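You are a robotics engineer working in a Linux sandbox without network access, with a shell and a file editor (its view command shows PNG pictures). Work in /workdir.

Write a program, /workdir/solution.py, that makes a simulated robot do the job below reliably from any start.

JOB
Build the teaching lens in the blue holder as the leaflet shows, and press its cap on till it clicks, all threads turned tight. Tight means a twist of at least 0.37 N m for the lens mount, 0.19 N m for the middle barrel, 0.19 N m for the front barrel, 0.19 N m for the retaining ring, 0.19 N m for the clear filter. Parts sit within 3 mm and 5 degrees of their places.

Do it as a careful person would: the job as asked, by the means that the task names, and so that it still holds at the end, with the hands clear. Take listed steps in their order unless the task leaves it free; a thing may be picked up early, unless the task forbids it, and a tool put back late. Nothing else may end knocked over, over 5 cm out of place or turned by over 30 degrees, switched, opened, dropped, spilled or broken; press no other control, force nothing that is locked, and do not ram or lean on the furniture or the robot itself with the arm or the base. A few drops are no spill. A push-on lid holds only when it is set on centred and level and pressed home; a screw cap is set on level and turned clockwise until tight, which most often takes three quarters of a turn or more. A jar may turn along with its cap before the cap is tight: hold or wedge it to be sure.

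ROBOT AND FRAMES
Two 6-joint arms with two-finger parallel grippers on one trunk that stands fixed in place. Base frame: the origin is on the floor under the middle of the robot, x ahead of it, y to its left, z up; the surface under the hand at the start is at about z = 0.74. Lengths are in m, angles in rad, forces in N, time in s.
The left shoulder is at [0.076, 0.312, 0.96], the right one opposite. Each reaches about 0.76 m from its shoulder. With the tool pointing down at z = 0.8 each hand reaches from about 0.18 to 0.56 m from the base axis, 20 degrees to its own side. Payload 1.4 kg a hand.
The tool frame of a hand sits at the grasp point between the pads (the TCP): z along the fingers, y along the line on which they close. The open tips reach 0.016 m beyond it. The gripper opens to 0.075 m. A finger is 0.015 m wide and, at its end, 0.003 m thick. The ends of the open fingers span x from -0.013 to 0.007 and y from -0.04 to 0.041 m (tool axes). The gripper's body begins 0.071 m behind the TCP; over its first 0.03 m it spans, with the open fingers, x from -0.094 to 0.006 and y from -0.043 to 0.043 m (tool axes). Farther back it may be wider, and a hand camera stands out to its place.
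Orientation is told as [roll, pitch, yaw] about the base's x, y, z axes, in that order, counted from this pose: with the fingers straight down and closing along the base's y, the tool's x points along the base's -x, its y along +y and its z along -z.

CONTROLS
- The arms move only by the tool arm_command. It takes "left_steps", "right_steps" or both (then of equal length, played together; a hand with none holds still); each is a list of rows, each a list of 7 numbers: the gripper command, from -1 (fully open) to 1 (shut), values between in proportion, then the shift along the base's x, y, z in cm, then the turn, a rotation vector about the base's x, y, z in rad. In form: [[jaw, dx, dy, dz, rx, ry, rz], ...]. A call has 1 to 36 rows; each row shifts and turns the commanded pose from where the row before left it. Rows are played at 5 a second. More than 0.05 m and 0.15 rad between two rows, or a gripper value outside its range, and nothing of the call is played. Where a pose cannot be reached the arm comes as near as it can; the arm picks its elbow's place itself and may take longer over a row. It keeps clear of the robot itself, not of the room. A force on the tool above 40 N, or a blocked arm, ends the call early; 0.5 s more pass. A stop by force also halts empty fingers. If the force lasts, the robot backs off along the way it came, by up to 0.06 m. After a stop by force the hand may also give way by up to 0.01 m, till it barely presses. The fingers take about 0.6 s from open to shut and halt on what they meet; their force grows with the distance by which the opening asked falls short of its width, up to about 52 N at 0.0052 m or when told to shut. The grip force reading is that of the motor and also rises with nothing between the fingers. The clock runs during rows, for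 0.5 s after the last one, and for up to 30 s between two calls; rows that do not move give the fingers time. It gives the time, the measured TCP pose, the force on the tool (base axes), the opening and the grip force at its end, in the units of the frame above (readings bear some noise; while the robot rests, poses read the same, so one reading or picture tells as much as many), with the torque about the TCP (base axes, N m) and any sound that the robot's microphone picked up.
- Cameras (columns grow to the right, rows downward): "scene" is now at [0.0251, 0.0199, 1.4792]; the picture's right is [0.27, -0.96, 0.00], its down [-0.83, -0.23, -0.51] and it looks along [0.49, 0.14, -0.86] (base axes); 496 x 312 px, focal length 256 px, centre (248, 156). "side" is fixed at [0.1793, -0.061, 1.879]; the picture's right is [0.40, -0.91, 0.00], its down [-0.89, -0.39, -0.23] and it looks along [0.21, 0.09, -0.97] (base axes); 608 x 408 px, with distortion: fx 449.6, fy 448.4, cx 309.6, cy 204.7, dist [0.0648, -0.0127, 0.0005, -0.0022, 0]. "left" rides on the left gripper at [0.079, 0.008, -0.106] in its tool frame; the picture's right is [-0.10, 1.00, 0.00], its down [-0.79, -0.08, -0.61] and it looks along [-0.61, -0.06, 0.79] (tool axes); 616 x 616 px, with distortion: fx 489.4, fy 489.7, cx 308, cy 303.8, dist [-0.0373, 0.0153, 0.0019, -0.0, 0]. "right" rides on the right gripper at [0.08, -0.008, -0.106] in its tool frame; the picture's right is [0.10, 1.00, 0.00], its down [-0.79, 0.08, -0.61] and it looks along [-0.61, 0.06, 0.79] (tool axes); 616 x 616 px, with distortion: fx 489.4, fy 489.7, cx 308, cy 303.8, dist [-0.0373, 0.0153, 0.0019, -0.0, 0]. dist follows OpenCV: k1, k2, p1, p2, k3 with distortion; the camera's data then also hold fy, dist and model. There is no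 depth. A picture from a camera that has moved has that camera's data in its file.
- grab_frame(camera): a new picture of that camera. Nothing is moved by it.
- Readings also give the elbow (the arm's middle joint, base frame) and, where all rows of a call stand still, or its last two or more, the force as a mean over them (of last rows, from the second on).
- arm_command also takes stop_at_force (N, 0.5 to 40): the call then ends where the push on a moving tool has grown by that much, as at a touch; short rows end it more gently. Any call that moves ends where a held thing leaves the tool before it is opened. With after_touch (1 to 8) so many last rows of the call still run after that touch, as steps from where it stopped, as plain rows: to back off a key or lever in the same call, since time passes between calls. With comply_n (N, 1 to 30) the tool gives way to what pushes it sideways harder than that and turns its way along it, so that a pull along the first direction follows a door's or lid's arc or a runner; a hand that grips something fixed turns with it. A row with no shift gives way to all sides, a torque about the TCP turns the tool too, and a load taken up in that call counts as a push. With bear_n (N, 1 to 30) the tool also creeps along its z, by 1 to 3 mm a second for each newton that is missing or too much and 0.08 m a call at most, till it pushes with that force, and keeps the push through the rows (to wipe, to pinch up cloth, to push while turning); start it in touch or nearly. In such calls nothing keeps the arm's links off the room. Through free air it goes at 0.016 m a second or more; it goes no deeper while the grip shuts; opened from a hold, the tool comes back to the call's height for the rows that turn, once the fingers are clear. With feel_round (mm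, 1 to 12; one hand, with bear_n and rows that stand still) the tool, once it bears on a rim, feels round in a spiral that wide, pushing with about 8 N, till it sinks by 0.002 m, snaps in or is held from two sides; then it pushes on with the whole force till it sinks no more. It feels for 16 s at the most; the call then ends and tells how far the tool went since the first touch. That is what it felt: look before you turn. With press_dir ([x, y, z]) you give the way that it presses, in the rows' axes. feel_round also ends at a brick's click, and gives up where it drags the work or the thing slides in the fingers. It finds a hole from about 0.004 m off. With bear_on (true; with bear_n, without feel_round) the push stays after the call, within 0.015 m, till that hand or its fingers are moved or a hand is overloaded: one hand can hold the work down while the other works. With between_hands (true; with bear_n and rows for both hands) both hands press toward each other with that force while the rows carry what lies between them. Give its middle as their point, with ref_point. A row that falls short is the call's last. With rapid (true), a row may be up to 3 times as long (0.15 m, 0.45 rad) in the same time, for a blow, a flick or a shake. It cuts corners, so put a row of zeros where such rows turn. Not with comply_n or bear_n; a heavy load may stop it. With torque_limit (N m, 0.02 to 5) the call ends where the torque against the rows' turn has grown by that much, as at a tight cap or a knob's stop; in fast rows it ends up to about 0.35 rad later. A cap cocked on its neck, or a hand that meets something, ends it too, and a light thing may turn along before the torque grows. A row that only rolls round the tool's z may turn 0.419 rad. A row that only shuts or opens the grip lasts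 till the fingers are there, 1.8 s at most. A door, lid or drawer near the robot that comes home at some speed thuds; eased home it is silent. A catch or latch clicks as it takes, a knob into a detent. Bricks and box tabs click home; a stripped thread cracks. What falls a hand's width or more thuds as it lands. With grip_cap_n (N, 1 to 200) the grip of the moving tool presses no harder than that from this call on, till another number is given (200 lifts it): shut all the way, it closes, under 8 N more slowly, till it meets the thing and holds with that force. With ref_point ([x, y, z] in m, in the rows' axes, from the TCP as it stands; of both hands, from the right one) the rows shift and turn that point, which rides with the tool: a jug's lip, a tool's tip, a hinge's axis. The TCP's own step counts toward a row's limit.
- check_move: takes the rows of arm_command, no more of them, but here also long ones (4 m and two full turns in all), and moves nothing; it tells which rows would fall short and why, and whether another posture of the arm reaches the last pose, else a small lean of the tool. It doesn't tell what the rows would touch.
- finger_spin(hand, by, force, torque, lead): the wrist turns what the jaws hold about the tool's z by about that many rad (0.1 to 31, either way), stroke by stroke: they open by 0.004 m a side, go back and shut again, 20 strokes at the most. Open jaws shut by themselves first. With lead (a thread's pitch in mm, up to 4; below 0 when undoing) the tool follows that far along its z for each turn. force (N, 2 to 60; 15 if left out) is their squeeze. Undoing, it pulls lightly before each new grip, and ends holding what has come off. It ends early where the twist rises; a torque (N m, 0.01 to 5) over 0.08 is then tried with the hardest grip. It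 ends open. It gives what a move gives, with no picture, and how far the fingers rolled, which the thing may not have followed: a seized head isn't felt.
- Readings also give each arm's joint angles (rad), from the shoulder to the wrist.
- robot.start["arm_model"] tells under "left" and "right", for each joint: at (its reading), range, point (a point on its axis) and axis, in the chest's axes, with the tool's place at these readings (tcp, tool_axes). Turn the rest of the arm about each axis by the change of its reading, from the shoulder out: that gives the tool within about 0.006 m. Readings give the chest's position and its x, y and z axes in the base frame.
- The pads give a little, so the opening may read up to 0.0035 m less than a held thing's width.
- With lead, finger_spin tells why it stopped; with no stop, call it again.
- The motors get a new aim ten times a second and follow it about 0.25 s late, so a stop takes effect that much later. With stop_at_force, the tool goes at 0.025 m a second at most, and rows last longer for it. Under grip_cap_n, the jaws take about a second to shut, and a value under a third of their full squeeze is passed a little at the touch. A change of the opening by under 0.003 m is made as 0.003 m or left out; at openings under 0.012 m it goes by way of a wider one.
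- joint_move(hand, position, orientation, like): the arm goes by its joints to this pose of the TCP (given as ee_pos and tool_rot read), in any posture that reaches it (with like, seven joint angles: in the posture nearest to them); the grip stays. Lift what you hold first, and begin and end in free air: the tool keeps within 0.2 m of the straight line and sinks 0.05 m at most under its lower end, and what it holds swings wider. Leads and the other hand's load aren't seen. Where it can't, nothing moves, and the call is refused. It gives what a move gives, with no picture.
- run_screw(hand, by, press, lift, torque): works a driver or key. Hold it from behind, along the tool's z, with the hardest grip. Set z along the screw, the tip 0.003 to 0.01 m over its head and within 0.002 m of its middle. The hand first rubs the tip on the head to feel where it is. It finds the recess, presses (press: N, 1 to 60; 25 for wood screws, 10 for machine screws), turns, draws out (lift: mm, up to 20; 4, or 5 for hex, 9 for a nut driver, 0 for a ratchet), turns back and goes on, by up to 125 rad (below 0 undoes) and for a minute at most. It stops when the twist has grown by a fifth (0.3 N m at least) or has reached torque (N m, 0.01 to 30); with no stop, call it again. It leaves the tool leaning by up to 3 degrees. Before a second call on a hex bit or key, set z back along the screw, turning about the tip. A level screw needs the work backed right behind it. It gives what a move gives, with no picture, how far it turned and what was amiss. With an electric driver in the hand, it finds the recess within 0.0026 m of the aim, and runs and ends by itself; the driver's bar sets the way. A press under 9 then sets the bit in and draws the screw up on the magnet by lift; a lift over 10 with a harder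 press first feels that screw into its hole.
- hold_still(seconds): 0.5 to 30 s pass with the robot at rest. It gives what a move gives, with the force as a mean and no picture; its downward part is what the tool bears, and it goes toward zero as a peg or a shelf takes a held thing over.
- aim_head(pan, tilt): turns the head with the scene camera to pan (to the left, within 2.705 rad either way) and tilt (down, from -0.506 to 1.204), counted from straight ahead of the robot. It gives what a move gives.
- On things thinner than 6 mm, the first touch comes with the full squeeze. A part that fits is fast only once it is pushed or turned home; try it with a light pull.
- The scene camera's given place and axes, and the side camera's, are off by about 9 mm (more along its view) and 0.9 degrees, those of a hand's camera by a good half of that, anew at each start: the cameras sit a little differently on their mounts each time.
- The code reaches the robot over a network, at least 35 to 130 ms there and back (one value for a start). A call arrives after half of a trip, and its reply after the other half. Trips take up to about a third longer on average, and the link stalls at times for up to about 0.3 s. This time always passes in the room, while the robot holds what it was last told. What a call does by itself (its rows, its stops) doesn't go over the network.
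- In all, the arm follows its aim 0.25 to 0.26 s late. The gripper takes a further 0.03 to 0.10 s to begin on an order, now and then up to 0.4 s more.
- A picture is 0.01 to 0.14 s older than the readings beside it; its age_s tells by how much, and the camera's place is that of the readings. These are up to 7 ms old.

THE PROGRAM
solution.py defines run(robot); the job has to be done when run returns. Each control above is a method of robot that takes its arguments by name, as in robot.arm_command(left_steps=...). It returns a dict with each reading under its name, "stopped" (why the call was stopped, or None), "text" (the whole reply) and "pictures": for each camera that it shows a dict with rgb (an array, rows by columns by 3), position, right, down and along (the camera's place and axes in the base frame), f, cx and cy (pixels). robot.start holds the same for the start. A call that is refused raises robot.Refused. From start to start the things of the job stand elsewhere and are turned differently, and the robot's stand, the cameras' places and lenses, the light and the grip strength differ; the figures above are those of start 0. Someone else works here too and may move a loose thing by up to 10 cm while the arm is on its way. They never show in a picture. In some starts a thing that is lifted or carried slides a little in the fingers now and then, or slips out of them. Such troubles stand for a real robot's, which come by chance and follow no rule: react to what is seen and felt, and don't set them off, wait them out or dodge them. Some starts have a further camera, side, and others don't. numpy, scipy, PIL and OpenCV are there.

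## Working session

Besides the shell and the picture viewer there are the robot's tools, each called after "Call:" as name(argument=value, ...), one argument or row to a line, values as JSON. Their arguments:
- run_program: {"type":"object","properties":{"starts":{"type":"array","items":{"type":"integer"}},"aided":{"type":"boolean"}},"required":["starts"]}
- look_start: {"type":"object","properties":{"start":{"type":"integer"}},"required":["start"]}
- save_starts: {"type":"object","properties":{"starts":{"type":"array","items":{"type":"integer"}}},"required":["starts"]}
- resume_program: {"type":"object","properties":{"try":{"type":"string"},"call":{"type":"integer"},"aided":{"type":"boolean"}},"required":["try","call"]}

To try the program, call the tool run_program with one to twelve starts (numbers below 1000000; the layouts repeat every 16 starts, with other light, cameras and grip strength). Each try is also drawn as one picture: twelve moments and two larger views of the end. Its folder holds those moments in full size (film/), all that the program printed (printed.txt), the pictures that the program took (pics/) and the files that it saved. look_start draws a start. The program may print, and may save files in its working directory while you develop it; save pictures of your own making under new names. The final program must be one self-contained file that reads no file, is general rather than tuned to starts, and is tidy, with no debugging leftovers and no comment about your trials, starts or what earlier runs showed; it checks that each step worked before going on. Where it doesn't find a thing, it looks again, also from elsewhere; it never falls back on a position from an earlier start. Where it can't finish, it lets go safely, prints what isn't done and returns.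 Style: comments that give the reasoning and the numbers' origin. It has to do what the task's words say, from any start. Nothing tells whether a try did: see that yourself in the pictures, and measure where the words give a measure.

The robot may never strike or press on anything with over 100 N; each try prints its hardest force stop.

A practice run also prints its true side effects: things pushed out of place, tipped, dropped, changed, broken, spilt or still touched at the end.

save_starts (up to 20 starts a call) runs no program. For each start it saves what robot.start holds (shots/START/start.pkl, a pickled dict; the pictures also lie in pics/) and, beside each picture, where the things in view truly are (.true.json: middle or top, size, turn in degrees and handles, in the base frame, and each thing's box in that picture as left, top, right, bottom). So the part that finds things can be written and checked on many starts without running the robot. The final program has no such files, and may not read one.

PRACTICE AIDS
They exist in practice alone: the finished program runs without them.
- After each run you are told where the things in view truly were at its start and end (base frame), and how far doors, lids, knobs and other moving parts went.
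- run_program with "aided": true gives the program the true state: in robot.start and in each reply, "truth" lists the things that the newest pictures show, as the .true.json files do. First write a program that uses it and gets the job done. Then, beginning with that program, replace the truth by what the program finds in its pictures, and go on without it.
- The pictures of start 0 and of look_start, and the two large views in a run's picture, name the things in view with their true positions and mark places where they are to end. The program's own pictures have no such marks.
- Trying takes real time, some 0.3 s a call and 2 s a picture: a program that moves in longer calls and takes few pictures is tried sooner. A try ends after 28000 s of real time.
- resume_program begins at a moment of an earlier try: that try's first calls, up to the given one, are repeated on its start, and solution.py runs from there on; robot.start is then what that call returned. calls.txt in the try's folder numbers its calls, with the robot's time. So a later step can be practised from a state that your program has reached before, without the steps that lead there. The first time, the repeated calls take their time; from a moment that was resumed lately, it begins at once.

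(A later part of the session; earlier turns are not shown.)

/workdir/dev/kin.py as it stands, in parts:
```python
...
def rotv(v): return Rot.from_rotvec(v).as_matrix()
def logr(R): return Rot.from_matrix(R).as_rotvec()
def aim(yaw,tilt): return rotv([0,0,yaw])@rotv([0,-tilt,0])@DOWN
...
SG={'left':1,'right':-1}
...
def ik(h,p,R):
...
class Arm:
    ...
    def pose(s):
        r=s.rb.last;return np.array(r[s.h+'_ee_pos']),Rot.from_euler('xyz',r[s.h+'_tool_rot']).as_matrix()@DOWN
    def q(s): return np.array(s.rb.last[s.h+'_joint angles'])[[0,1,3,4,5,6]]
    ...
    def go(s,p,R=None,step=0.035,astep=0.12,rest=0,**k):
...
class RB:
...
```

```bash
cd /workdir && rm -f dev/obs0.pkl && cat dev/fing.py dev/t7.py dev/t9.py dev/t11.py dev/models1.py dev/refine.py dev/mont.py; cat dev/t10.py; cat dev/e5.py
```

```text
from kin import *;from vis0 import *;from t7 import CAM,grav
def cam(h,x):
    u,_,w=np.linalg.svd(CAM[h][1]);return CAM[h][0]+x[:3],rotv(x[3:])@u@w
FV=np.array([[7.55,19.97,-47.0],[6.73,6.86,-13.48],[6.03,2.42,14.89],[4.76,0,15.16],[-7.93,0,14.57],[-34.57,0,-24.0]])
SEG=[(0,1,14),(1,2,8),(2,3,2),(3,4,5),(4,5,22)]
def fpts(w):
    P=[];T=[]
    for s in(1,-1):
        for a,b,n in SEG:
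            t=((np.arange(n)+.5)/n*0.84+0.08)[:,None];p=(FV[a]*(1-t)+FV[b]*t)*1e-3+[0,w/2,0];P.append(p*[1,s,1]);T.append(np.tile((FV[b]-FV[a])*[1,s,1],(n,1)))
    return np.concatenate(P),np.concatenate(T)
def flin(v,h,x,w,R):
    p,Rc=cam(h,x);P,T=fpts(w);X=(P-p)@Rc;uv=v.project(X);t=v.project(X+T@Rc*1e-5)-uv;t/=np.linalg.norm(t,axis=1)[:,None]
    k=(uv>3).all(1)&(uv<612).all(1);uv,t,X,P=uv[k],t[k],X[k],P[k]
    if R==0: return uv,t
    n,off,q=measure(v,uv,t,R);g=dproj(v,X,n)@Rc.T
    return np.column_stack([-g,-np.cross(P-p,g)]),off,q
S=np.array([0.005]*3+[0.006]*3)
def mount(h,views):
    best=(-1,);p,Rc=cam(h,np.zeros(6))
    for v in views[:3]:
      for dz in(-0.016,-0.008,0,0.008,0.016):
        x1=np.r_[Rc[:,2]*dz,0,0,0];sc,d=search(v,*flin(v,h,x1,0.075,0),50)
        if sc>best[0]: best=(sc,np.r_[x1[:3]-Rc[:,:2]@d*0.135/490,0,0,0])
    x=best[1]
    for R in(8,6,4,3,2,2,2):
        J,off,q=map(np.concatenate,zip(*[flin(v,h,x,0.075,R) for v in views]));d=np.zeros(6)
        for it in range(4):
            w=q/(1+((off-J@d)/(0.4*R))**2)**2/len(views);H=(J.T*w)@J+np.diag(1/S**2);d=np.linalg.solve(H,J.T@(w*off)-x/S**2)
        x=x+d
    return x,H
def fmask(v,pc,Rc,w,grow=4):
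    m=np.zeros((v.h,v.w),np.uint8)
    for s in(1,-1):
        for hull in ([(6,2.5,15),(5,0,15.2),(-8,0,14.6),(-8,2.5,14.6),(6.7,7,-13.5),(6.7,0,-13.5),(-27.5,0,-13.5)],[(6.7,7,-13.5),(6.7,0,-13.5),(-27.5,0,-13.5),(8,26,-60),(8,0,-60),(-60,0,-60)]):
            P=(np.array(hull)*1e-3+[0,w/2,0])*[1,s,1];X=(P-pc)@Rc;uv=X[:,:2]/X[:,2:]*v.fx*0.992+[v.cx,v.cy]
            cv2.fillConvexPoly(m,cv2.convexHull(uv.round().astype(np.int32)),1)
    X=(np.array([[0.008,-0.08,-0.054],[0.008,0.08,-0.054]])-pc)@Rc;uv=X[:,:2]/X[:,2:]*v.fx+[v.cx,v.cy]
    cv2.fillConvexPoly(m,np.vstack([uv,uv[::-1]+[0,400]]).round().astype(np.int32),1)
    return cv2.dilate(m,np.ones((2*grow+1,)*2,np.uint8))
from kin import *;from vis0 import *;from mont import *;from models1 import M
from scipy.optimize import least_squares
import sys
CAM={h:(np.array([0.0796,0.0078*s,-0.1063]),np.array([[-0.0976*s,0.9952,0],[-0.7868,-0.077*s,-0.6124],[-0.6095,-0.06*s,0.7906]]).T) for h,s in SG.items()}
MASS=[(1,1.0,np.array([0.08,0,1.1])),(2,0.9,np.array([0.2,0,1.27])),(3,0.4,np.array([0.34,0,1.24])),(5,0.9,np.array([0.325,0,1.14]))]
def grav(h,q):
    p,R,P,W,Rs=fk(h,q,True);t=np.zeros(6)
    for l,m,c in MASS:
        x=Rs[l][0]@(c+[0,0.3*SG[h],0])+Rs[l][1]
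        for j in range(l+1): t[j]+=W[j]@np.cross(x-P[j],[0,0,-9.81*m])
    return t
def campose(h,q,x,g):
    p,R=fk(h,q+x[:6]+x[12:18]*g+x[18:24]*(q-[0,0.5,1.7,0.6,1.57,0]));u,_,w=np.linalg.svd(CAM[h][1]);return p+R@(CAM[h][0]+x[6:9]),R@rotv(x[9:12])@u@w
def resid(x,h,O,H0,sig):
    out=[]
    for q,g,k,P,f,Wt in O:
        p,R=campose(h,q,x,g)
        if k=='holder': P=np.r_[x[24:26]+H0,0.74]
        c=R.T@(P-p);a=R[2];F=frame_of(f['a'])
        out.append(Wt@np.r_[c-f['c'],F[:,:2].T@np.cross(f['a'],a)])
    return np.r_[np.concatenate(out),x/sig]
if __name__=='__main__':
  for run in ('004_start13','004_start14'):
    L=pickle.load(open(f'../runs/{run}/log.pkl','rb'));H0=np.array([0.523,0.25]) if '13' in run else np.array([0.512,0.128])
    for h in SG:
        O=[]
        for e in L:
            if e['cam']!=h:continue
            v=View(e['pic']);k=e['tag']
            P=np.r_[e['truth'][k]['centre'][:2],0.74] if k!='holder' else np.r_[H0,0.74]
            f=find(M[k],v,v.R.T@(P-v.p),v.R[2],R=50,sig=(0.02,0.1))
            if f is None: continue
            C=np.linalg.inv(f['H']*0.2+np.eye(5))+np.diag([0.0005**2]*3+[0.003**2]*2)
            q=np.array(e['read'][h+'_joint angles'])[[0,1,3,4,5,6]]
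            O.append((q,grav(h,q),k,P,f,np.linalg.cholesky(np.linalg.inv(C)).T))
        for name,sg,sl in(('offs',1e-7,1e-7),('offs+grav',0.01,1e-7),('offs+gain',1e-7,0.03),('all',0.01,0.03)):
            sig=np.r_[[0.05]*6,[0.004]*3,[0.007]*3,[sg]*6,[sl]*6,0.02,0.02]
            r=least_squares(resid,np.zeros(26),args=(h,O,H0,sig),loss='soft_l1',x_scale=sig)
            print(run,h,name,len(O),'cost %.1f'%r.cost,'off',np.degrees(r.x[:6]).round(2),'cam',(r.x[6:9]*1e3).round(1),np.degrees(r.x[9:12]).round(2),'g',np.degrees(r.x[12:18]).round(2),'gain',r.x[18:24].round(3))
        if run[-1]=='4' and h=='left':
          for q,g,k,P,f,Wt in O:
            p,R=campose(h,q,r.x,g)
            if k=='holder': P=np.r_[r.x[24:26]+H0,0.74]
            print('   ',k,((p+R@f['c']-P)*1000).round(1),np.degrees(R@f['a'])[:2].round(1))
from fing import *;from mont import *;from models1 import M
import sys,glob
def holder_of(L):
    p=L[0]['pic'];im=p['rgb'].astype(int)
    m=((im[...,2]-im[...,0]>35)&(im[...,2]-im[...,1]>15)).astype(np.uint8)
    n,l,st,ce=cv2.connectedComponentsWithStats(m);i=np.argmax(st[1:,4])+1
    r=(ce[i][0]-p['cx'])/p['f']*p['right']+(ce[i][1]-p['cy'])/p['f']*p['down']+p['along']
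    return (p['position']+r*(0.755-p['position'][2])/r[2])[:2]
def pose(h,q,x):
    p,R=fk(h,q+x[:6]);pc,Rc=cam(h,x[6:12]);return p+R@pc+x[12:15],R@Rc
def jac(h,q,x):
    p,R=pose(h,q,x);J=np.zeros((6,len(x)))
    for i in range(15):
        d=np.zeros(len(x));d[i]=1e-5;p1,R1=pose(h,q,x+d);J[:,i]=np.r_[p1-p,logr(R1@R.T)]/1e-5
    return p,R,J
out=[]
for run in sys.argv[1:]:
    L=pickle.load(open(f'../runs/{run}/log.pkl','rb'));H0=holder_of(L)
    for h in SG:
        E=[e for e in L if e['cam']==h];Vs=[View(e['pic']) for e in E];xm,Hm=mount(h,Vs[:8]);mask=fmask(Vs[0],*cam(h,xm),0.075)
        x=np.zeros(17);x[6:12]=xm;C=np.diag(np.r_[[0.03]*6,[0.001]*3,[0.005]*3,[0.002]*3,0.01,0.01]**2)
        for ps in (0,1):
          for e,v in list(zip(E,Vs))[:(10 if ps==0 else 999)]:
            v.mask=mask;q=np.array(e['read'][h+'_joint angles'])[[0,1,3,4,5,6]]
            T={k:np.r_[t['centre'][:2],0.74] for k,t in e['truth'].items() if k!='leaflet'};T['holder']=np.r_[H0+x[15:],0.74]
            p,R,J=jac(h,q,x);n=len(x);xs=np.r_[x,np.zeros(6)];Cs=np.zeros((n+6,n+6));Cs[:n,:n]=C;Cs[n:,n:]=np.diag([0.002**2]*3+[0.008**2]*3);J=np.hstack([J,np.eye(6)]);x0=xs.copy();obs=[]
            for k in sorted(T,key=lambda k:np.linalg.norm(T[k]-p)):
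                d=J@(xs-x0);p1=p+d[:3];R1=rotv(d[3:])@R;P=T[k].copy()
                if k=='holder': P[:2]=H0+xs[15:17]
                c=R1.T@(P-p1);a=R1[2]
                if c[2]<0.08 or np.linalg.norm(c)>0.42 or abs(c[0]/c[2])>0.6 or abs(c[1]/c[2])>0.6: continue
                v.mask=None;n0=len(samples(M[k],v,c,a)[0]);v.mask=mask
                if len(samples(M[k],v,c,a)[0])<0.75*n0 or n0<20: continue
                sk=lambda u:np.array([[0,-u[2],u[1]],[u[2],0,-u[0]],[-u[1],u[0],0]])
                G=np.vstack([R1.T@(-J[:3]+sk(P-p1)@J[3:]),-frame_of(a)[:,:2].T@R1.T@J[3:]])
                if k=='holder': G[:3,15:17]+=R1.T[:,:2]
                Sg=G@Cs@G.T;Rr=int(np.clip(3*np.sqrt(max(Sg[0,0],Sg[1,1]))*490/c[2],5,60))
                f=find(M[k],v,c,a,R=Rr,scales=(0.94,0.97,1,1.03,1.06) if Rr>25 else (0.99,1.01),sig=(0.01,0.03))
                if f is None or f['score']<0.45: continue
                z=np.r_[f['c']-c,frame_of(a)[:,:2].T@np.cross(a,f['a'])];Rm=np.linalg.inv(f['H']*0.3+np.diag([1e2]*3+[1]*2))+np.diag([0.0005**2]*3+[0.004**2]*2);Rm[:3,:3]+=np.outer(c,c)*0.01**2
                if z@np.linalg.solve(Sg+Rm,z)>25: continue
                K=Cs@G.T@np.linalg.inv(Sg+Rm);xs=xs+K@z;Cs=Cs-K@G@Cs;obs.append((k,P,f['c'],f['a'],f['H'],f['score']))
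            x=xs[:n];C=Cs[:n,:n];d=J@(xs-x0);v._o=None
            if ps: out.append(dict(run=run,h=h,q=q,tag=e['tag'],i=[j for j,ee in enumerate(L) if ee is e][0],obs=obs,p=p+d[:3],R=rotv(d[3:])@R,xm=xm,gp=v.p,gR=v.R,H0=H0+x[15:]))
        print(run,h,np.degrees(x[:6]).round(2),(xm*1e3).round(1),(x[6:]*1e3).round(1),np.mean([len(o['obs']) for o in out[-len(E):]]),flush=True)
pickle.dump(out,open('obs_%s.pkl'%sys.argv[1],'wb'))
from fing import *
D,SC,LM=pickle.load(open('ba.pkl','rb'))
from collections import defaultdict
G=defaultdict(list)
for o in D: G[o['run'],o['h']].append(o)
def feats(o,prev):
    h,q=o['h'],o['q'];p,R,P,W,_=fk(h,q,True);pc,Rc=cam(h,o['xm']);c=p+R@pc
    Jq=np.array([np.r_[np.cross(W[j],c-P[j]),W[j]] for j in range(6)]).T;g=grav(h,q)
    F={'off':(Jq,[0.04]*6),'base':(np.vstack([np.eye(3),np.zeros((3,3))]),[0.015]*3),
       'mount':(np.block([[R,np.zeros((3,3))],[np.zeros((3,3)),R@Rc]]),[0.001]*3+[0.004]*3),
       'brot':(np.array([np.r_[np.cross(e,c-P[0]),e] for e in np.eye(3)]).T,[0.01]*3),
       'grav':(Jq[:,1:5]*g[1:5],[0.002,0.002,0.01,0.01]),
       'gain':(Jq*(q-[0,0.5,1.7,0.6,1.57,0]),[0.02]*6),
       'quad':(Jq*(q-[0,0.5,1.7,0.6,1.57,0])**2,[0.01]*6),
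       'sign':(Jq[:,3:5]*np.tanh(g[3:5]/0.1),[0.005]*2),
       'len':(np.array([np.r_[(b-a)/np.linalg.norm(b-a),0,0,0] for a,b in((P[1],P[2]),(P[2],P[3]),(P[3],P[4]))]).T,[0.003]*3),
       'lash':(Jq*(np.tanh((q-prev)/0.005) if prev is not None else 0),[0.004]*6)}
    return F
def run(terms,verbose=False):
    tot=0;n=0;R_=[]
    for key,O in G.items():
        h=key[1];Fs=[]
        for i,o in enumerate(O): Fs.append(feats(o,O[i-1]['q'] if i and O[i-1]['i']==o['i']-1 and o['tag']!='rev' else None))
        sig=np.concatenate([Fs[0][t][1] for t in terms]);x=np.zeros(len(sig))
        for it in range(3):
            H=np.diag(1/sig**2);b=-x/sig**2;rs=[];cost=0
            for o,F in zip(O,Fs):
                J=np.hstack([F[t][0] for t in terms]);p,R=fk(h,o['q']+x[:6]);pc,Rc=cam(h,o['xm']);d=J[:,6:]@x[6:]
                r=np.r_[o['pt']-(p+R@pc),logr(o['Rt']@(R@Rc).T)]-d
                A=np.eye(6);u=R@(np.array([0,0,0.03])-pc);A[:3,3:]=-np.array([[0,-u[2],u[1]],[u[2],0,-u[0]],[-u[1],u[0],0]])
                W=np.linalg.inv(A@o['C']@A.T+np.diag([0.0005**2]*3+[0.001**2]*3));r=A@r;J=A@J
                e=r@W@r;W=W/(1+e/20);cost+=20*np.log1p(e/20);H+=J.T@W@J;b+=J.T@W@r
                if len(o['obs'])>=4: rs.append(r)
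            x+=np.linalg.solve(H,b)
        tot+=cost+((x/sig)**2).sum()+np.linalg.slogdet(H)[1]+2*np.log(sig).sum();n+=len(O);R_+=rs
        if verbose and len(O)>20:
            s=0;txt=''
            for t in terms:
                k=len(Fs[0][t][1]);txt+=' %s %s'%(t,(x[s:s+k]*1000).round(1));s+=k
            print(key,txt)
    R_=np.array(R_);print(terms,'%.0f'%tot,n,'rms mm',(R_[:,:3].std(0)*1000).round(2),'deg',np.degrees(R_[:,3:].std(0)).round(2))
B=['off','base','mount']
run(B)
for t in('brot','grav','gain','quad','sign','len','lash'): run(B+[t])
run(B+['grav','lash'],True)
for t in('brot','gain','quad','sign','len'): run(B+['grav','lash',t])
M={
'holder':dict(slabs=[(-1,45,0,14),(21,45,14,21),(21,42,21,24),(21,29,24,26)],edges=[(45,0),(45,21),(42,24),(29,26),(21,26),(20.1,15.7),(45,5,20),(29,24)]),
'lens mount':dict(slabs=[(13,21,0,6),(13,27,6,10),(15.3,23,10,27),(15.3,20.3,27,33.5),(13,16,10,20)],edges=[(15.25,33),(19.4,34),(23,27),(23,10),(27,10),(27,6),(13,20),(23,11,26),(20.5,28,32)]),
'middle barrel':dict(slabs=[(21,28.3,0,8),(21,24.5,8,12),(13,24.5,12,29),(18.5,24.5,29,33),(18.5,22.3,33,39.5)],edges=[(18.3,39),(21.5,40),(24.5,33),(24.5,8),(28.2,8),(28.3,0.5),(13,29.4),(13,12),(24.4,9,32),(22.4,34,38)]),
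'front barrel':dict(slabs=[(23,29,0,17),(16,29,17,32),(21.5,29,32,38),(21.5,26,38,43.5)],edges=[(21.4,43),(25.1,44),(29,38),(29,0),(16,32),(16,17),(29,1,36),(26.1,38.2),(21.4,32)]),
'small lens cell':dict(slabs=[(13,15,0,24),(-1,13,0,21)],edges=[(15,23.5),(13,24),(15,0),(15,1,23)]),
'large lens cell':dict(slabs=[(19,21,0,20),(-1,19,0,17)],edges=[(21,19.5),(19,20),(21,0.2),(21,1,19)]),
'flat lens cell':dict(slabs=[(15.4,17.7,2.8,15),(-1,16,0,12)],edges=[(17.3,15),(15.4,15),(18,2.8),(18,3,14)]),
'iris unit':dict(slabs=[(14.3,18,0,18),(-1,15,0,12)],edges=[(18.1,17.8),(14.3,18),(18,0.3),(18,1,17)]),
'aperture ring':dict(slabs=[(23.8,28.5,0,17.5)],edges=[(28.5,17.5),(23.8,17.5),(28.7,0),(28.5,1,16.5),(23.8,0.7)]),
'focus ring':dict(slabs=[(25,28.3,0,24)],edges=[(28.5,24),(25,24),(28,0),(29,6,23),(25.2,0.5)]),
'retaining ring':dict(slabs=[(26.7,29,0,22),(19,26.7,9,17)],edges=[(29,22),(26.7,22),(29,0),(29,1,21),(19,17),(19.5,9),(29.1,16),(29.1,14.2)]),
'clear filter':dict(slabs=[(25.2,28,2,10),(23.4,26,0,3.5)],edges=[(28,10),(25.2,9.5),(27.8,1.7),(23.4,3.5),(28.2,3,9)]),
'front cap':dict(slabs=[(-1,28.3,4,12),(-1,25,0,4)],edges=[(28.3,12),(28.5,4),(28.8,5,11)]),
}
from kin import *;from vis0 import *;from mont import *
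import copy
def refine(m,obs,fixed,ranges=(4,4,3,3,2,2,2,2),sig=(0.01,0.03)):
    """obs: list of [view,c,a]; fixed: set of (edge,0/1)"""
    m=copy.deepcopy(m);m['edges']=[list(e) for e in m['edges']];E=len(m['edges'])
    for R in ranges:
        H=np.zeros((2*E,2*E));b=np.zeros(2*E);sc=[]
        for o in obs:
            f=fit(m,o[0],o[1],o[2],ranges=(R,R),sig=sig)
            if f is None: continue
            o[1],o[2]=f['c'],f['a'];sc.append(f['score'])
            K=np.zeros((len(f['r']),2*E));i=np.arange(len(K))
            K[i,2*f['I']]=(f['g']*f['U']).sum(1)*1e-3;K[i,2*f['I']+1]=(f['g']@f['a'])*1e-3*np.array([len(m['edges'][j])==2 for j in f['I']])
            w=f['w'];J=f['J'];A=np.linalg.inv(f['H']+np.diag([1/sig[0]**2]*3+[1/sig[1]**2]*2));B=(K.T*w)@J
            H+=(K.T*w)@K-B@A@B.T;b+=K.T@(w*f['r'])-B@A@(J.T@(w*f['r']))
        D=np.full(2*E,8.);
        for e,k in fixed: D[2*e+k]=1e9
        d=np.linalg.solve(H+np.diag(D),b)*1.3
        for i,e in enumerate(m['edges']):
            e[0]+=d[2*i]
            if len(e)==2: e[1]+=d[2*i+1]
    m['edges']=[tuple(round(float(x),2) for x in e) for e in m['edges']]
    return m,np.mean(sc)
import pickle,cv2,numpy as np,sys
def montage(ims,cols,path,size=None):
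    if size: ims=[cv2.resize(i,size,interpolation=cv2.INTER_CUBIC) for i in ims]
    ims=list(ims)
    while len(ims)%cols: ims.append(np.zeros_like(ims[0]))
    cv2.imwrite(path,np.vstack([np.hstack(ims[i:i+cols]) for i in range(0,len(ims),cols)]))
def label(im,t):
    im=np.ascontiguousarray(im);cv2.putText(im,t,(3,14),0,0.5,(0,255,255),1);return im
from fing import *;from mont import *;from models1 import M
import glob
from scipy.optimize import least_squares
from scipy.sparse import lil_matrix
D=[o for f in sorted(glob.glob('obs_0*.pkl')) for o in pickle.load(open(f,'rb')) if len(o['obs'])>=2]
names=list(M);LM={}
for o in D:
    for k,P,*_ in o['obs']:
        key=(o['run'],k)+(() if k=='holder' else tuple(P[:2]));LM.setdefault(key,(len(LM),P))
nI=len(D);nL=len(LM);N=6*nI+2*nL+2*len(names);x=np.zeros(N)
sk=lambda u:np.array([[0,-u[2],u[1]],[u[2],0,-u[0]],[-u[1],u[0],0]])
prior=np.r_[np.tile([0.02]*3+[0.05]*3,nI),np.concatenate([[0.02,0.02] if k[1]=='holder' else [0.0003,0.0003] for k in LM]),np.tile([0.02,0.001],len(names))]
for it in range(8):
    H=np.diag(1/prior**2);b=-x/prior**2;res={k:[] for k in names}
    for i,o in enumerate(D):
        p=o['p']+x[6*i:6*i+3];R=rotv(x[6*i+3:6*i+6])@o['R'];o['pt'],o['Rt']=p,R
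        for k,P,c,a,Hf,sc in o['obs']:
            j,P0=LM[(o['run'],k)+(() if k=='holder' else tuple(P[:2]))];j=6*nI+2*j;m=6*nI+2*nL+2*names.index(k)
            P=P0+[x[j],x[j+1],x[m+1]];F=frame_of(a)[:,:2]
            r=np.r_[R.T@(P-p)-c*(1+x[m]),F.T@np.cross(a,R[2])]
            G=np.zeros((5,10));G[:3,:3]=-R.T;G[:3,3:6]=R.T@sk(P-p);G[3:,3:6]=-F.T@R.T;G[:3,6:8]=R.T[:,:2];G[:3,8]=-c;G[:3,9]=R[2]
            Rm=np.linalg.inv(Hf+np.diag([1e2]*3+[1]*2))+np.diag([0.00015**2]*3+[0.003**2]*2);Rm[:3,:3]+=np.outer(c,c)*0.002**2
            W=np.linalg.inv(Rm);e=r@W@r;W=W/(1+e/10);idx=np.r_[6*i:6*i+6,j,j+1,m,m+1]
            H[np.ix_(idx,idx)]+=G.T@W@G;b[idx]-=G.T@W@r;u=c/np.linalg.norm(c)
            res[k].append([e,r[:3]@u/np.linalg.norm(c)*100,np.linalg.norm(np.cross(r[:3],u))*1000,*np.degrees(r[3:]),sc])
    x+=np.linalg.solve(H,b)
C=np.linalg.inv(H)
for n,k in enumerate(names):
    r=np.array(res[k]);m=6*nI+2*nL+2*n
    print('%16s n=%3d scale %.4f+-%.4f dz %.2f'%(k,len(r),x[m],C[m,m]**.5,x[m+1]*1e3),'med',np.median(abs(r),0).round(2),'p95',np.percentile(abs(r),95,axis=0).round(2)[:5],'tiltbias',np.median(r[:,3:5],0).round(2))
for i,o in enumerate(D): o['C']=C[6*i:6*i+6,6*i:6*i+6]
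pickle.dump((D,{k:(x[6*nI+2*nL+2*n],x[6*nI+2*nL+2*n+1]) for n,k in enumerate(names)},{k:P+[x[6*nI+2*j],x[6*nI+2*j+1],0] for k,(j,P) in LM.items()}),open('ba.pkl','wb'))
for o in D:
    if o['run']=='007_start12' and o['h']=='left':
        pc,Rc=cam(o['h'],o['xm']);Rt=o['Rt']@Rc.T;pt=o['pt']-Rt@pc;p,R=fk(o['h'],o['q'])
        print(o['tag'],len(o['obs']),o['q'].round(2),'dp',((pt-p)*1000).round(1),'dw',np.degrees(logr(Rt@R.T)).round(1),'tool',np.degrees(logr(R.T@Rt)).round(1),'sd %.1f %.2f'%(np.trace(o['C'][:3,:3])**.5*1e3,np.degrees(np.trace(o['C'][3:,3:])**.5)))
def run(robot):
    rb=RB(robot);A={h:Arm(rb,h) for h in SG};a=A['left']
    a.go([0.50,0.15,0.86],aim(-0.33,0.38),rest=2);a.show('arrive')
    for i in range(3): rb.call('hold_still',seconds=1);a.show('hold')
    for ax in range(3):
        p0=a.pose()[0];c0=a.p.copy();out=[]
        for sgn in [1]*5+[-1]*8+[1]*3:
            d=np.zeros(3);d[ax]=sgn*0.001;a.go(a.p+d,rest=1);out.append(((a.p-c0)[ax]*1000,*((a.pose()[0]-p0)*1000)))
        say('axis',ax,'\n',np.array(out).round(1).T)
    rng=np.random.default_rng(0)
    for trial in range(6):
        t=np.array([0.50,0.15,0.85])+rng.uniform(-0.02,0.02,3);a.go(t,rest=1);out=[]
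        for i in range(5):
            e=t-a.pose()[0];out.append(e*1000);a.go(a.p+e*0.7,rest=1)
        say('servo',np.array(out).round(1).tolist())
    # contact with the table
    a.grip(1,grip_cap_n=10);a.go([0.36,0.42,0.86],aim(0.3,0.38));a.go([0.36,0.42,0.78],rest=2);a.show('above')
    r=a.rows([[1,0,0,-0.3,0,0,0]]*15,stop_at_force=5);a.show('touch5')
    rb.call('hold_still',seconds=1);a.show('hold')
    for i in range(6): a.rows([[1,0,0,-0.2,0,0,0]]+[[1,0,0,0,0,0,0]]*3);a.show('push2')
    for i in range(5): a.rows([[1,0,0,0.4,0,0,0]]+[[1,0,0,0,0,0,0]]*3);a.show('back4')
    for n in (3,10,20):
        a.rows([[1,0,0,0,0,0,0]]*10,bear_n=n,press_dir=[0,0,-1]);a.show('bear%d'%n)
        a.rows([[1,0,0,0,0,0,0]]*4);a.show('after')
    a.rows([[1,0,0,1,0,0,0]]*2+[[1,0,0,0,0,0,0]]*3);a.show('up20')
```

View /workdir/start0/pics/000_scene.png

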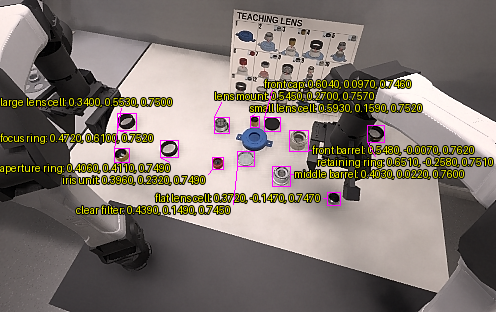

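```bash
cd /workdir && ls v shots/0 shots/0/* runs/004_start13 runs/004_start13/pics | head -120; cat shots/0/pics/*scene*.true.json | head -60
```

```text
shots/0/start.pkl

runs/004_start13:
calls.txt
film
film.png
log.pkl
pics
printed.txt
solution.py

runs/004_start13/pics:
000_left.json
000_left.png
000_right.json
000_right.png
000_scene.json
000_scene.png
000_side.json
000_side.png
005_scene.json
005_scene.png
007_left.json
007_left.png
011_left.json
011_left.png
013_left.json
013_left.png
016_left.json
016_left.png
019_left.json
019_left.png
022_left.json
022_left.png
024_left.json
024_left.png
028_left.json
028_left.png
030_left.json
030_left.png
033_left.json
033_left.png
036_left.json
036_left.png
039_left.json
039_left.png
041_left.json
041_left.png
044_left.json
044_left.png
046_left.json
046_left.png
049_left.json
049_left.png
051_left.json
051_left.png
054_left.json
054_left.png
057_left.json
057_left.png
060_left.json
060_left.png
062_left.json
062_left.png
066_left.json
066_left.png
068_left.json
068_left.png
071_left.json
071_left.png
075_right.json
075_right.png
077_right.json
077_right.png
080_right.json
080_right.png
083_right.json
083_right.png
086_right.json
086_right.png
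088_right.json
088_right.png
091_right.json
091_right.png
093_right.json
093_right.png
095_right.json
095_right.png
099_right.json
099_right.png
102_right.json
102_right.png
104_right.json
104_right.png

shots/0:
pics
start.pkl

shots/0/pics:
000_left.json
000_left.png
000_left.true.json
000_right.json
000_right.png
000_right.true.json
000_scene.json
000_scene.png
000_scene.true.json
000_side.json
000_side.png
000_side.true.json

v:
a.png
scenes.png
{"time_s": 0.0, "things": [{"name": "small lens cell", "centre": [0.593, 0.159, 0.752], "size": [0.03, 0.03, 0.024], "yaw": -177.0, "tilt": 0, "foot_top_z": [0.74, 0.764], "box": [250, 116, 259, 127]}, {"name": "aperture ring", "centre": [0.406, 0.411, 0.749], "size": [0.057, 0.057, 0.018], "yaw": 56.0, "tilt": 0, "foot_top_z": [0.74, 0.757], "box": [160, 140, 178, 157]}, {"name": "iris unit", "centre": [0.396, 0.232, 0.749], "size": [0.036, 0.036, 0.018], "yaw": 161.0, "tilt": 0, "foot_top_z": [0.74, 0.758], "box": [212, 157, 223, 169]}, {"name": "flat lens cell", "centre": [0.372, -0.147, 0.747], "size": [0.036, 0.036, 0.015], "yaw": 145.0, "tilt": 0, "foot_top_z": [0.74, 0.755], "box": [327, 192, 340, 205]}, {"name": "focus ring", "centre": [0.472, 0.61, 0.752], "size": [0.058, 0.058, 0.024], "yaw": 13.0, "tilt": 0, "foot_top_z": [0.74, 0.764], "box": [117, 113, 136, 130]}, {"name": "large lens cell", "centre": [0.34, 0.553, 0.75], "size": [0.042, 0.042, 0.02], "yaw": -80.0, "tilt": 0, "foot_top_z": [0.74, 0.76], "box": [114, 148, 129, 162]}, {"name": "lens mount", "centre": [0.545, 0.27, 0.757], "size": [0.054, 0.054, 0.034], "yaw": -127.0, "tilt": 0, "foot_top_z": [0.74, 0.774], "box": [214, 117, 229, 133]}, {"name": "middle barrel", "centre": [0.403, 0.022, 0.76], "size": [0.057, 0.057, 0.04], "yaw": -147.0, "tilt": 0,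 "foot_top_z": [0.74, 0.78], "box": [272, 166, 290, 186]}, {"name": "front barrel", "centre": [0.548, -0.007, 0.762], "size": [0.058, 0.058, 0.044], "yaw": -44.0, "tilt": 0, "foot_top_z": [0.74, 0.784], "box": [289, 130, 308, 151]}, {"name": "retaining ring", "centre": [0.651, -0.258, 0.751], "size": [0.058, 0.058, 0.022], "yaw": 144.0, "tilt": 0, "foot_top_z": [0.74, 0.762], "box": [367, 125, 384, 142]}, {"name": "clear filter", "centre": [0.439, 0.149, 0.745], "size": [0.056, 0.056, 0.01], "yaw": -97.0, "tilt": 0, "foot_top_z": [0.74, 0.75], "box": [237, 151, 254, 166]}, {"name": "front cap", "centre": [0.604, 0.097, 0.746], "size": [0.057, 0.057, 0.012], "yaw": -175.0, "tilt": 0, "foot_top_z": [0.74, 0.752], "box": [264, 117, 280, 131]}]}
```

```bash
cd /workdir && ls runs/003_start0 runs/003_start0/pics; cat runs/003_start0/calls.txt | cut -c1-200 | head -40; cat runs/003_start0/printed.txt | tail -30 | cut -c1-400
```

```text
runs/003_start0:
calls.txt
film
film.png
pics
printed.txt
solution.py

runs/003_start0/pics:
000_left.json
000_left.png
000_right.json
000_right.png
000_scene.json
000_scene.png
000_side.json
000_side.png
002_right.json
002_right.png
004_right.json
004_right.png
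009_scene.json
009_scene.png
1 1.6 s arm_command
2 1.6 s grab_frame
3 3.0 s arm_command
4 3.0 s grab_frame
5 3.1 s check_move
6 4.7 s hold_still
7 5.9 s aim_head
8 6.0 s grab_frame
right_ft_torque: [0.0, 0.06, -0.04]
right_opening: 0.075
right_finger_force: 0.0
right_joint angles: [0.855, 1.016, 0.0, 0.351, 1.108, 2.196, 0.632]
right_elbow: [0.22, -0.1161, 1.099]
chest position: [-0.0001, 0.0, 0.96]
chest axes: [[1.0, 0.0, 0.0], [0.0, 1.0, 0.0], [0.0, 0.0, 1.0]]
head pan, tilt: [0.274, 1.037]
[{'name': 'small lens cell', 'centre': [0.593, 0.159, 0.752], 'size': [0.03, 0.03, 0.024], 'yaw': -177.0, 'tilt': 0, 'foot_top_z': [0.74, 0.764]}, {'name': 'aperture ring', 'centre': [0.406, 0.411, 0.749], 'size': [0.057, 0.057, 0.018], 'yaw': 56.0, 'tilt': 0, 'foot_top_z': [0.74, 0.757]}, {'name': 'iris unit', 'centre': [0.396, 0.232, 0.749], 'size': [0.036, 0.036, 0.018], 'yaw': 161.0, 'tilt': 0
== head []
clock: 5.9
left_ee_pos: [0.2492, 0.4722, 1.0168]
left_tool_rot: [0.012, 0.002, 0.0]
left_force: [-0.2, 0.4, 0.4]
left_ft_torque: [0.01, -0.05, -0.01]
left_opening: 0.075
left_finger_force: 0.1
left_joint angles: [-0.63, 0.07, 0.0, 1.607, 1.457, 1.581, -0.63]
left_elbow: [0.091, 0.3228, 1.223]
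right_ee_pos: [0.4998, 0.09, 1.0098]
right_tool_rot: [-0.009, -0.881, 0.003]
right_force: [0.5, 2.4, 0.3]
right_ft_torque: [-0.01, 0.02, 0.03]
right_opening: 0.075
right_finger_force: 0.1
right_joint angles: [0.855, 1.016, 0.0, 0.351, 1.108, 2.196, 0.632]
right_elbow: [0.22, -0.1161, 1.099]
chest position: [-0.0001, 0.0, 0.96]
chest axes: [[1.0, 0.0, 0.0], [0.0, 1.0, 0.0], [0.0, 0.0, 1.0]]
head pan, tilt: [0.201, 0.7]
```

```bash
cd /workdir && python3 -c "
import cv2
a=cv2.imread('runs/003_start0/pics/004_right.png');b=cv2.imread('runs/003_start0/pics/002_right.png')
import numpy as np
cv2.imwrite('v/a.png',cv2.resize(np.hstack([a[::-1,::-1],b[::-1,::-1]]),None,fx=1.5,fy=1.5,interpolation=cv2.INTER_CUBIC))"
```

```text
(no output)
```

View /workdir/v/a.png

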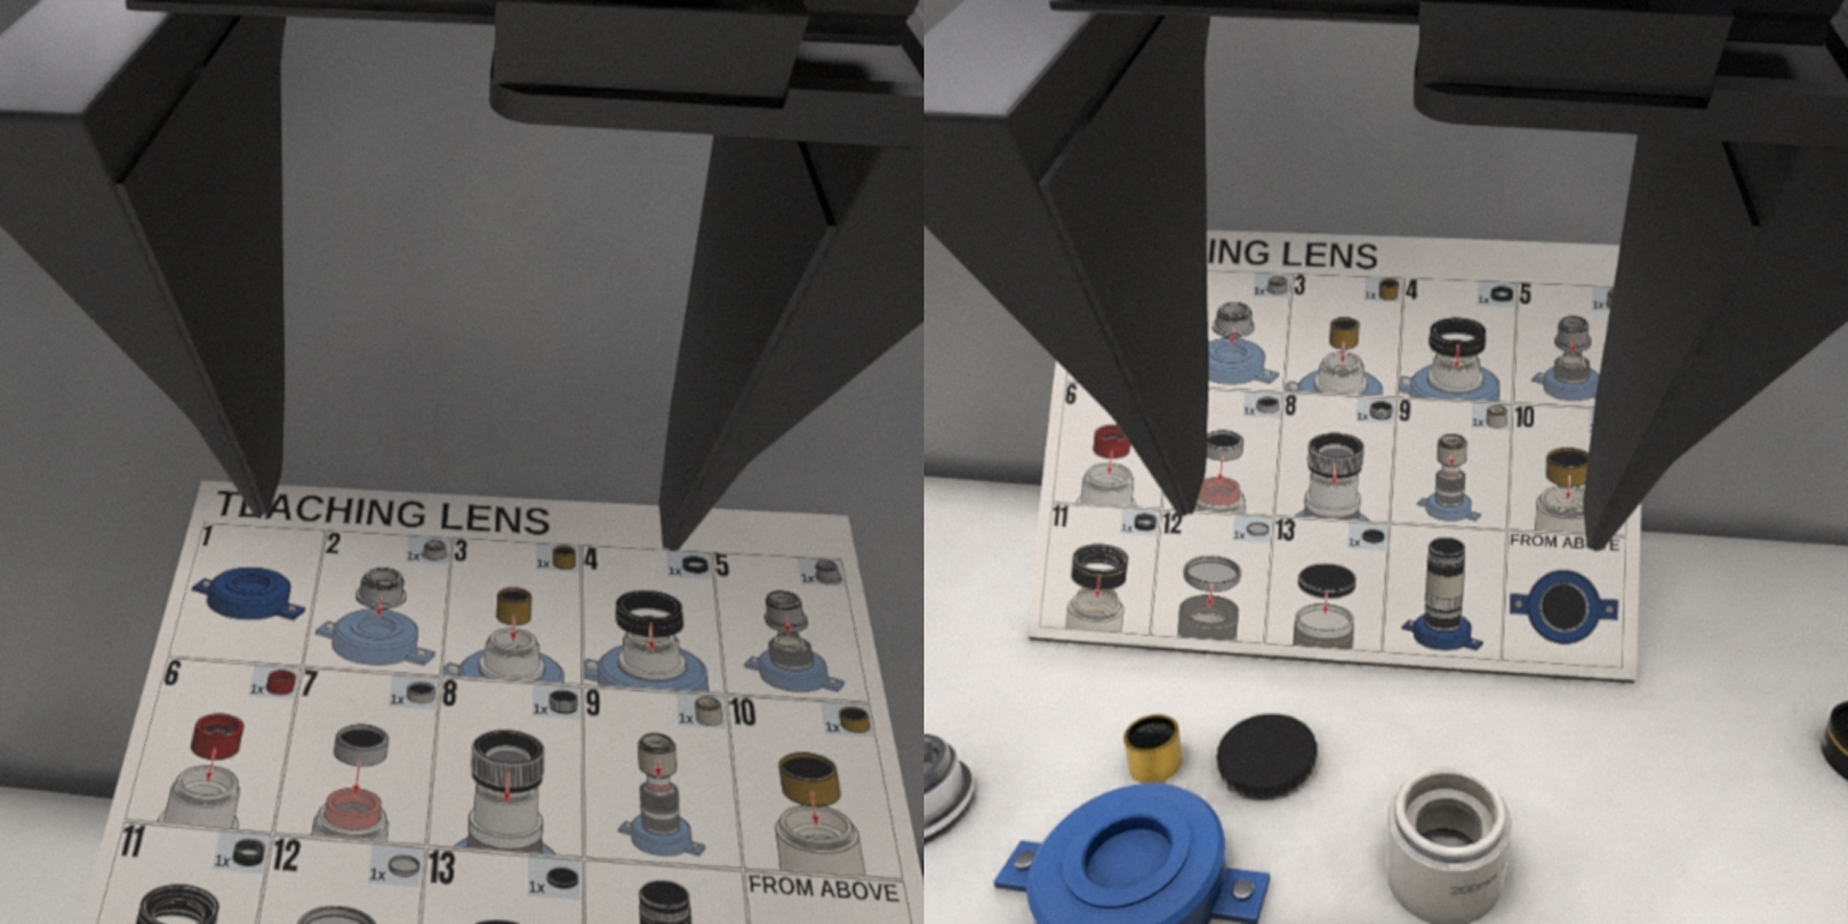

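```bash
cd /workdir && cat > dev/e6.py <<'EOF'
def run(robot):
    rb=RB(robot);A={h:Arm(rb,h) for h in SG};a=A['left'];rng=np.random.default_rng(1);out=[]
    A['right'].go([0.24,-0.5,0.98])
    for base,yaw in(([0.50,0.2,0.88],-0.2),([0.36,0.42,0.84],0.5)):
        a.go(base,aim(yaw,0.42),rest=2)
        for i in range(70):
            s=rng.choice([0.15,0.4,1]);p=a.p+(np.array(base)-a.p)*0.3*s+rng.normal(0,0.006,3)*s
            R=rotv(rng.normal(0,0.015,3)*s+0.3*s*logr(aim(yaw,0.42)@a.R.T))@a.R
            rest=int(i%2)*2;a.go(p,R,rest=rest);out.append((a.p,a.R,*a.pose(),a.q(),rest,rb.last['left_force'],rb.last['left_ft_torque']))
    pickle.dump(out,open('fr.pkl','wb'))
EOF
cat dev/kin.py dev/e6.py > solution.py
```

```text
(no output)
```

Call:
run_program(
  starts=[5,11],
  aided=true,
)

```text
start 5: the program ran to its end; ended at 143 s after 143 calls; force stops 0; side effects: none; picture: runs/009_start5/film.png
truly, at the start (base frame, m): small lens cell middle [0.411, -0.242, 0.752], turned 82.0 degrees; aperture ring middle [0.318, 0.563, 0.749], turned 153.0 degrees; iris unit middle [0.48, 0.224, 0.749], turned -145.0 degrees; flat lens cell middle [0.51, -0.128, 0.747], turned 110.0 degrees; focus ring middle [0.374, 0.122, 0.752], turned -144.0 degrees; large lens cell middle [0.466, 0.042, 0.75], turned 154.0 degrees; lens mount middle [0.583, 0.242, 0.757], turned -8.0 degrees; middle barrel middle [0.437, -0.044, 0.76], turned 110.0 degrees; front barrel middle [0.607, 0.149, 0.762], turned 25.0 degrees; retaining ring middle [0.593, -0.083, 0.751], turned 118.0 degrees; clear filter middle [0.662, 0.252, 0.745], turned -86.0 degrees; front cap middle [0.618, 0.04, 0.746], turned 162.0 degrees
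truly, at the end (base frame, m): small lens cell middle [0.411, -0.242, 0.752], turned 82.0 degrees; aperture ring middle [0.318, 0.563, 0.749], turned 153.0 degrees; iris unit middle [0.48, 0.224, 0.749], turned -145.0 degrees; flat lens cell middle [0.51, -0.128, 0.747], turned 110.0 degrees; focus ring middle [0.374, 0.122, 0.752], turned -144.0 degrees; large lens cell middle [0.466, 0.042, 0.75], turned 154.0 degrees; lens mount middle [0.583, 0.242, 0.757], turned -8.0 degrees; middle barrel middle [0.437, -0.044, 0.76], turned 110.0 degrees; front barrel middle [0.607, 0.149, 0.762], turned 25.0 degrees; retaining ring middle [0.593, -0.083, 0.751], turned 118.0 degrees; clear filter middle [0.662, 0.252, 0.745], turned -86.0 degrees; front cap middle [0.618, 0.04, 0.746], turned 162.0 degrees

start 11: the program ran to its end; ended at 153 s after 143 calls; force stops 0; side effects: none; picture: runs/009_start11/film.png
truly, at the start (base frame, m): small lens cell middle [0.553, 0.077, 0.752], turned -104.0 degrees; aperture ring middle [0.443, 0.099, 0.749], turned 62.0 degrees; iris unit middle [0.559, 0.333, 0.749], turned -134.0 degrees; flat lens cell middle [0.538, -0.206, 0.747], turned -64.0 degrees; focus ring middle [0.333, 0.621, 0.752], turned -81.0 degrees; large lens cell middle [0.593, 0.235, 0.75], turned -162.0 degrees; lens mount middle [0.342, 0.088, 0.757], turned 134.0 degrees; middle barrel middle [0.389, -0.069, 0.76], turned 34.0 degrees; front barrel middle [0.631, 0.046, 0.762], turned 90.0 degrees; retaining ring middle [0.567, -0.079, 0.751], turned -114.0 degrees; clear filter middle [0.421, 0.188, 0.745], turned -85.0 degrees; front cap middle [0.671, -0.156, 0.746], turned 35.0 degrees
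truly, at the end (base frame, m): small lens cell middle [0.553, 0.077, 0.752], turned -104.0 degrees; aperture ring middle [0.443, 0.099, 0.749], turned 62.0 degrees; iris unit middle [0.559, 0.333, 0.749], turned -134.0 degrees; flat lens cell middle [0.538, -0.206, 0.747], turned -64.0 degrees; focus ring middle [0.333, 0.621, 0.752], turned -81.0 degrees; large lens cell middle [0.593, 0.235, 0.75], turned -162.0 degrees; lens mount middle [0.342, 0.088, 0.757], turned 134.0 degrees; middle barrel middle [0.389, -0.069, 0.76], turned 34.0 degrees; front barrel middle [0.631, 0.046, 0.762], turned 90.0 degrees; retaining ring middle [0.567, -0.079, 0.751], turned -114.0 degrees; clear filter middle [0.421, 0.188, 0.745], turned -85.0 degrees; front cap middle [0.671, -0.156, 0.746], turned 35.0 degrees
```

```bash
cd /workdir/dev && python3 -c "import matplotlib" ; cat > t12.py <<'EOF'
from kin import *
rows=[]
import cv2
ims=[]
for run in('009_start5','009_start11'):
    D=pickle.load(open(f'../runs/{run}/fr.pkl','rb'))
    qc=np.array([ik('left',d[0],d[1]) for d in D]);qm=np.array([ik('left',d[2],d[3]) for d in D]);qr=np.array([d[4] for d in D])
    print('ik vs read',(qm-qr).mean(0)*1e3,(qm-qr).std(0)*1e3)
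    row=[]
    for j in range(6):
        im=np.full((300,300,3),255,np.uint8);cv2.line(im,(150,0),(150,300),(200,200,200));cv2.line(im,(0,150),(300,150),(200,200,200))
        for t in(-10,-5,5,10): cv2.line(im,(0,150+t*10),(300,150+t*10),(230,230,230))
        for i in range(1,len(D)):
            if i==70: continue
            x=(qc[i,j]-qm[i-1,j])*1e3;y=(qc[i,j]-qm[i,j])*1e3
            cv2.circle(im,(int(150+np.clip(x,-36,36)*4),int(150-y*10)),2,[(0,0,255),(255,0,0)][i>70] if D[i][5] else [(0,160,255),(255,200,0)][i>70],-1)
        row.append(im)
    ims.append(np.hstack(row))
cv2.imwrite('../v/a.png',np.vstack(ims))
EOF
python3 t12.py
```

```text
ik vs read [ 0.0014 -0.0316 -0.0092 -0.004  -0.0023  0.0209] [0.6561 0.8392 1.1685 1.2715 1.0027 0.9393]
ik vs read [ 0.0987 -0.1044  0.0875 -0.1983 -0.0817  0.0756] [0.6274 0.9642 1.279  1.1769 0.9359 0.9058]Traceback (most recent call last):
  File "<string>", line 1, in <module>
    import matplotlib
ModuleNotFoundError: No module named 'matplotlib'
```

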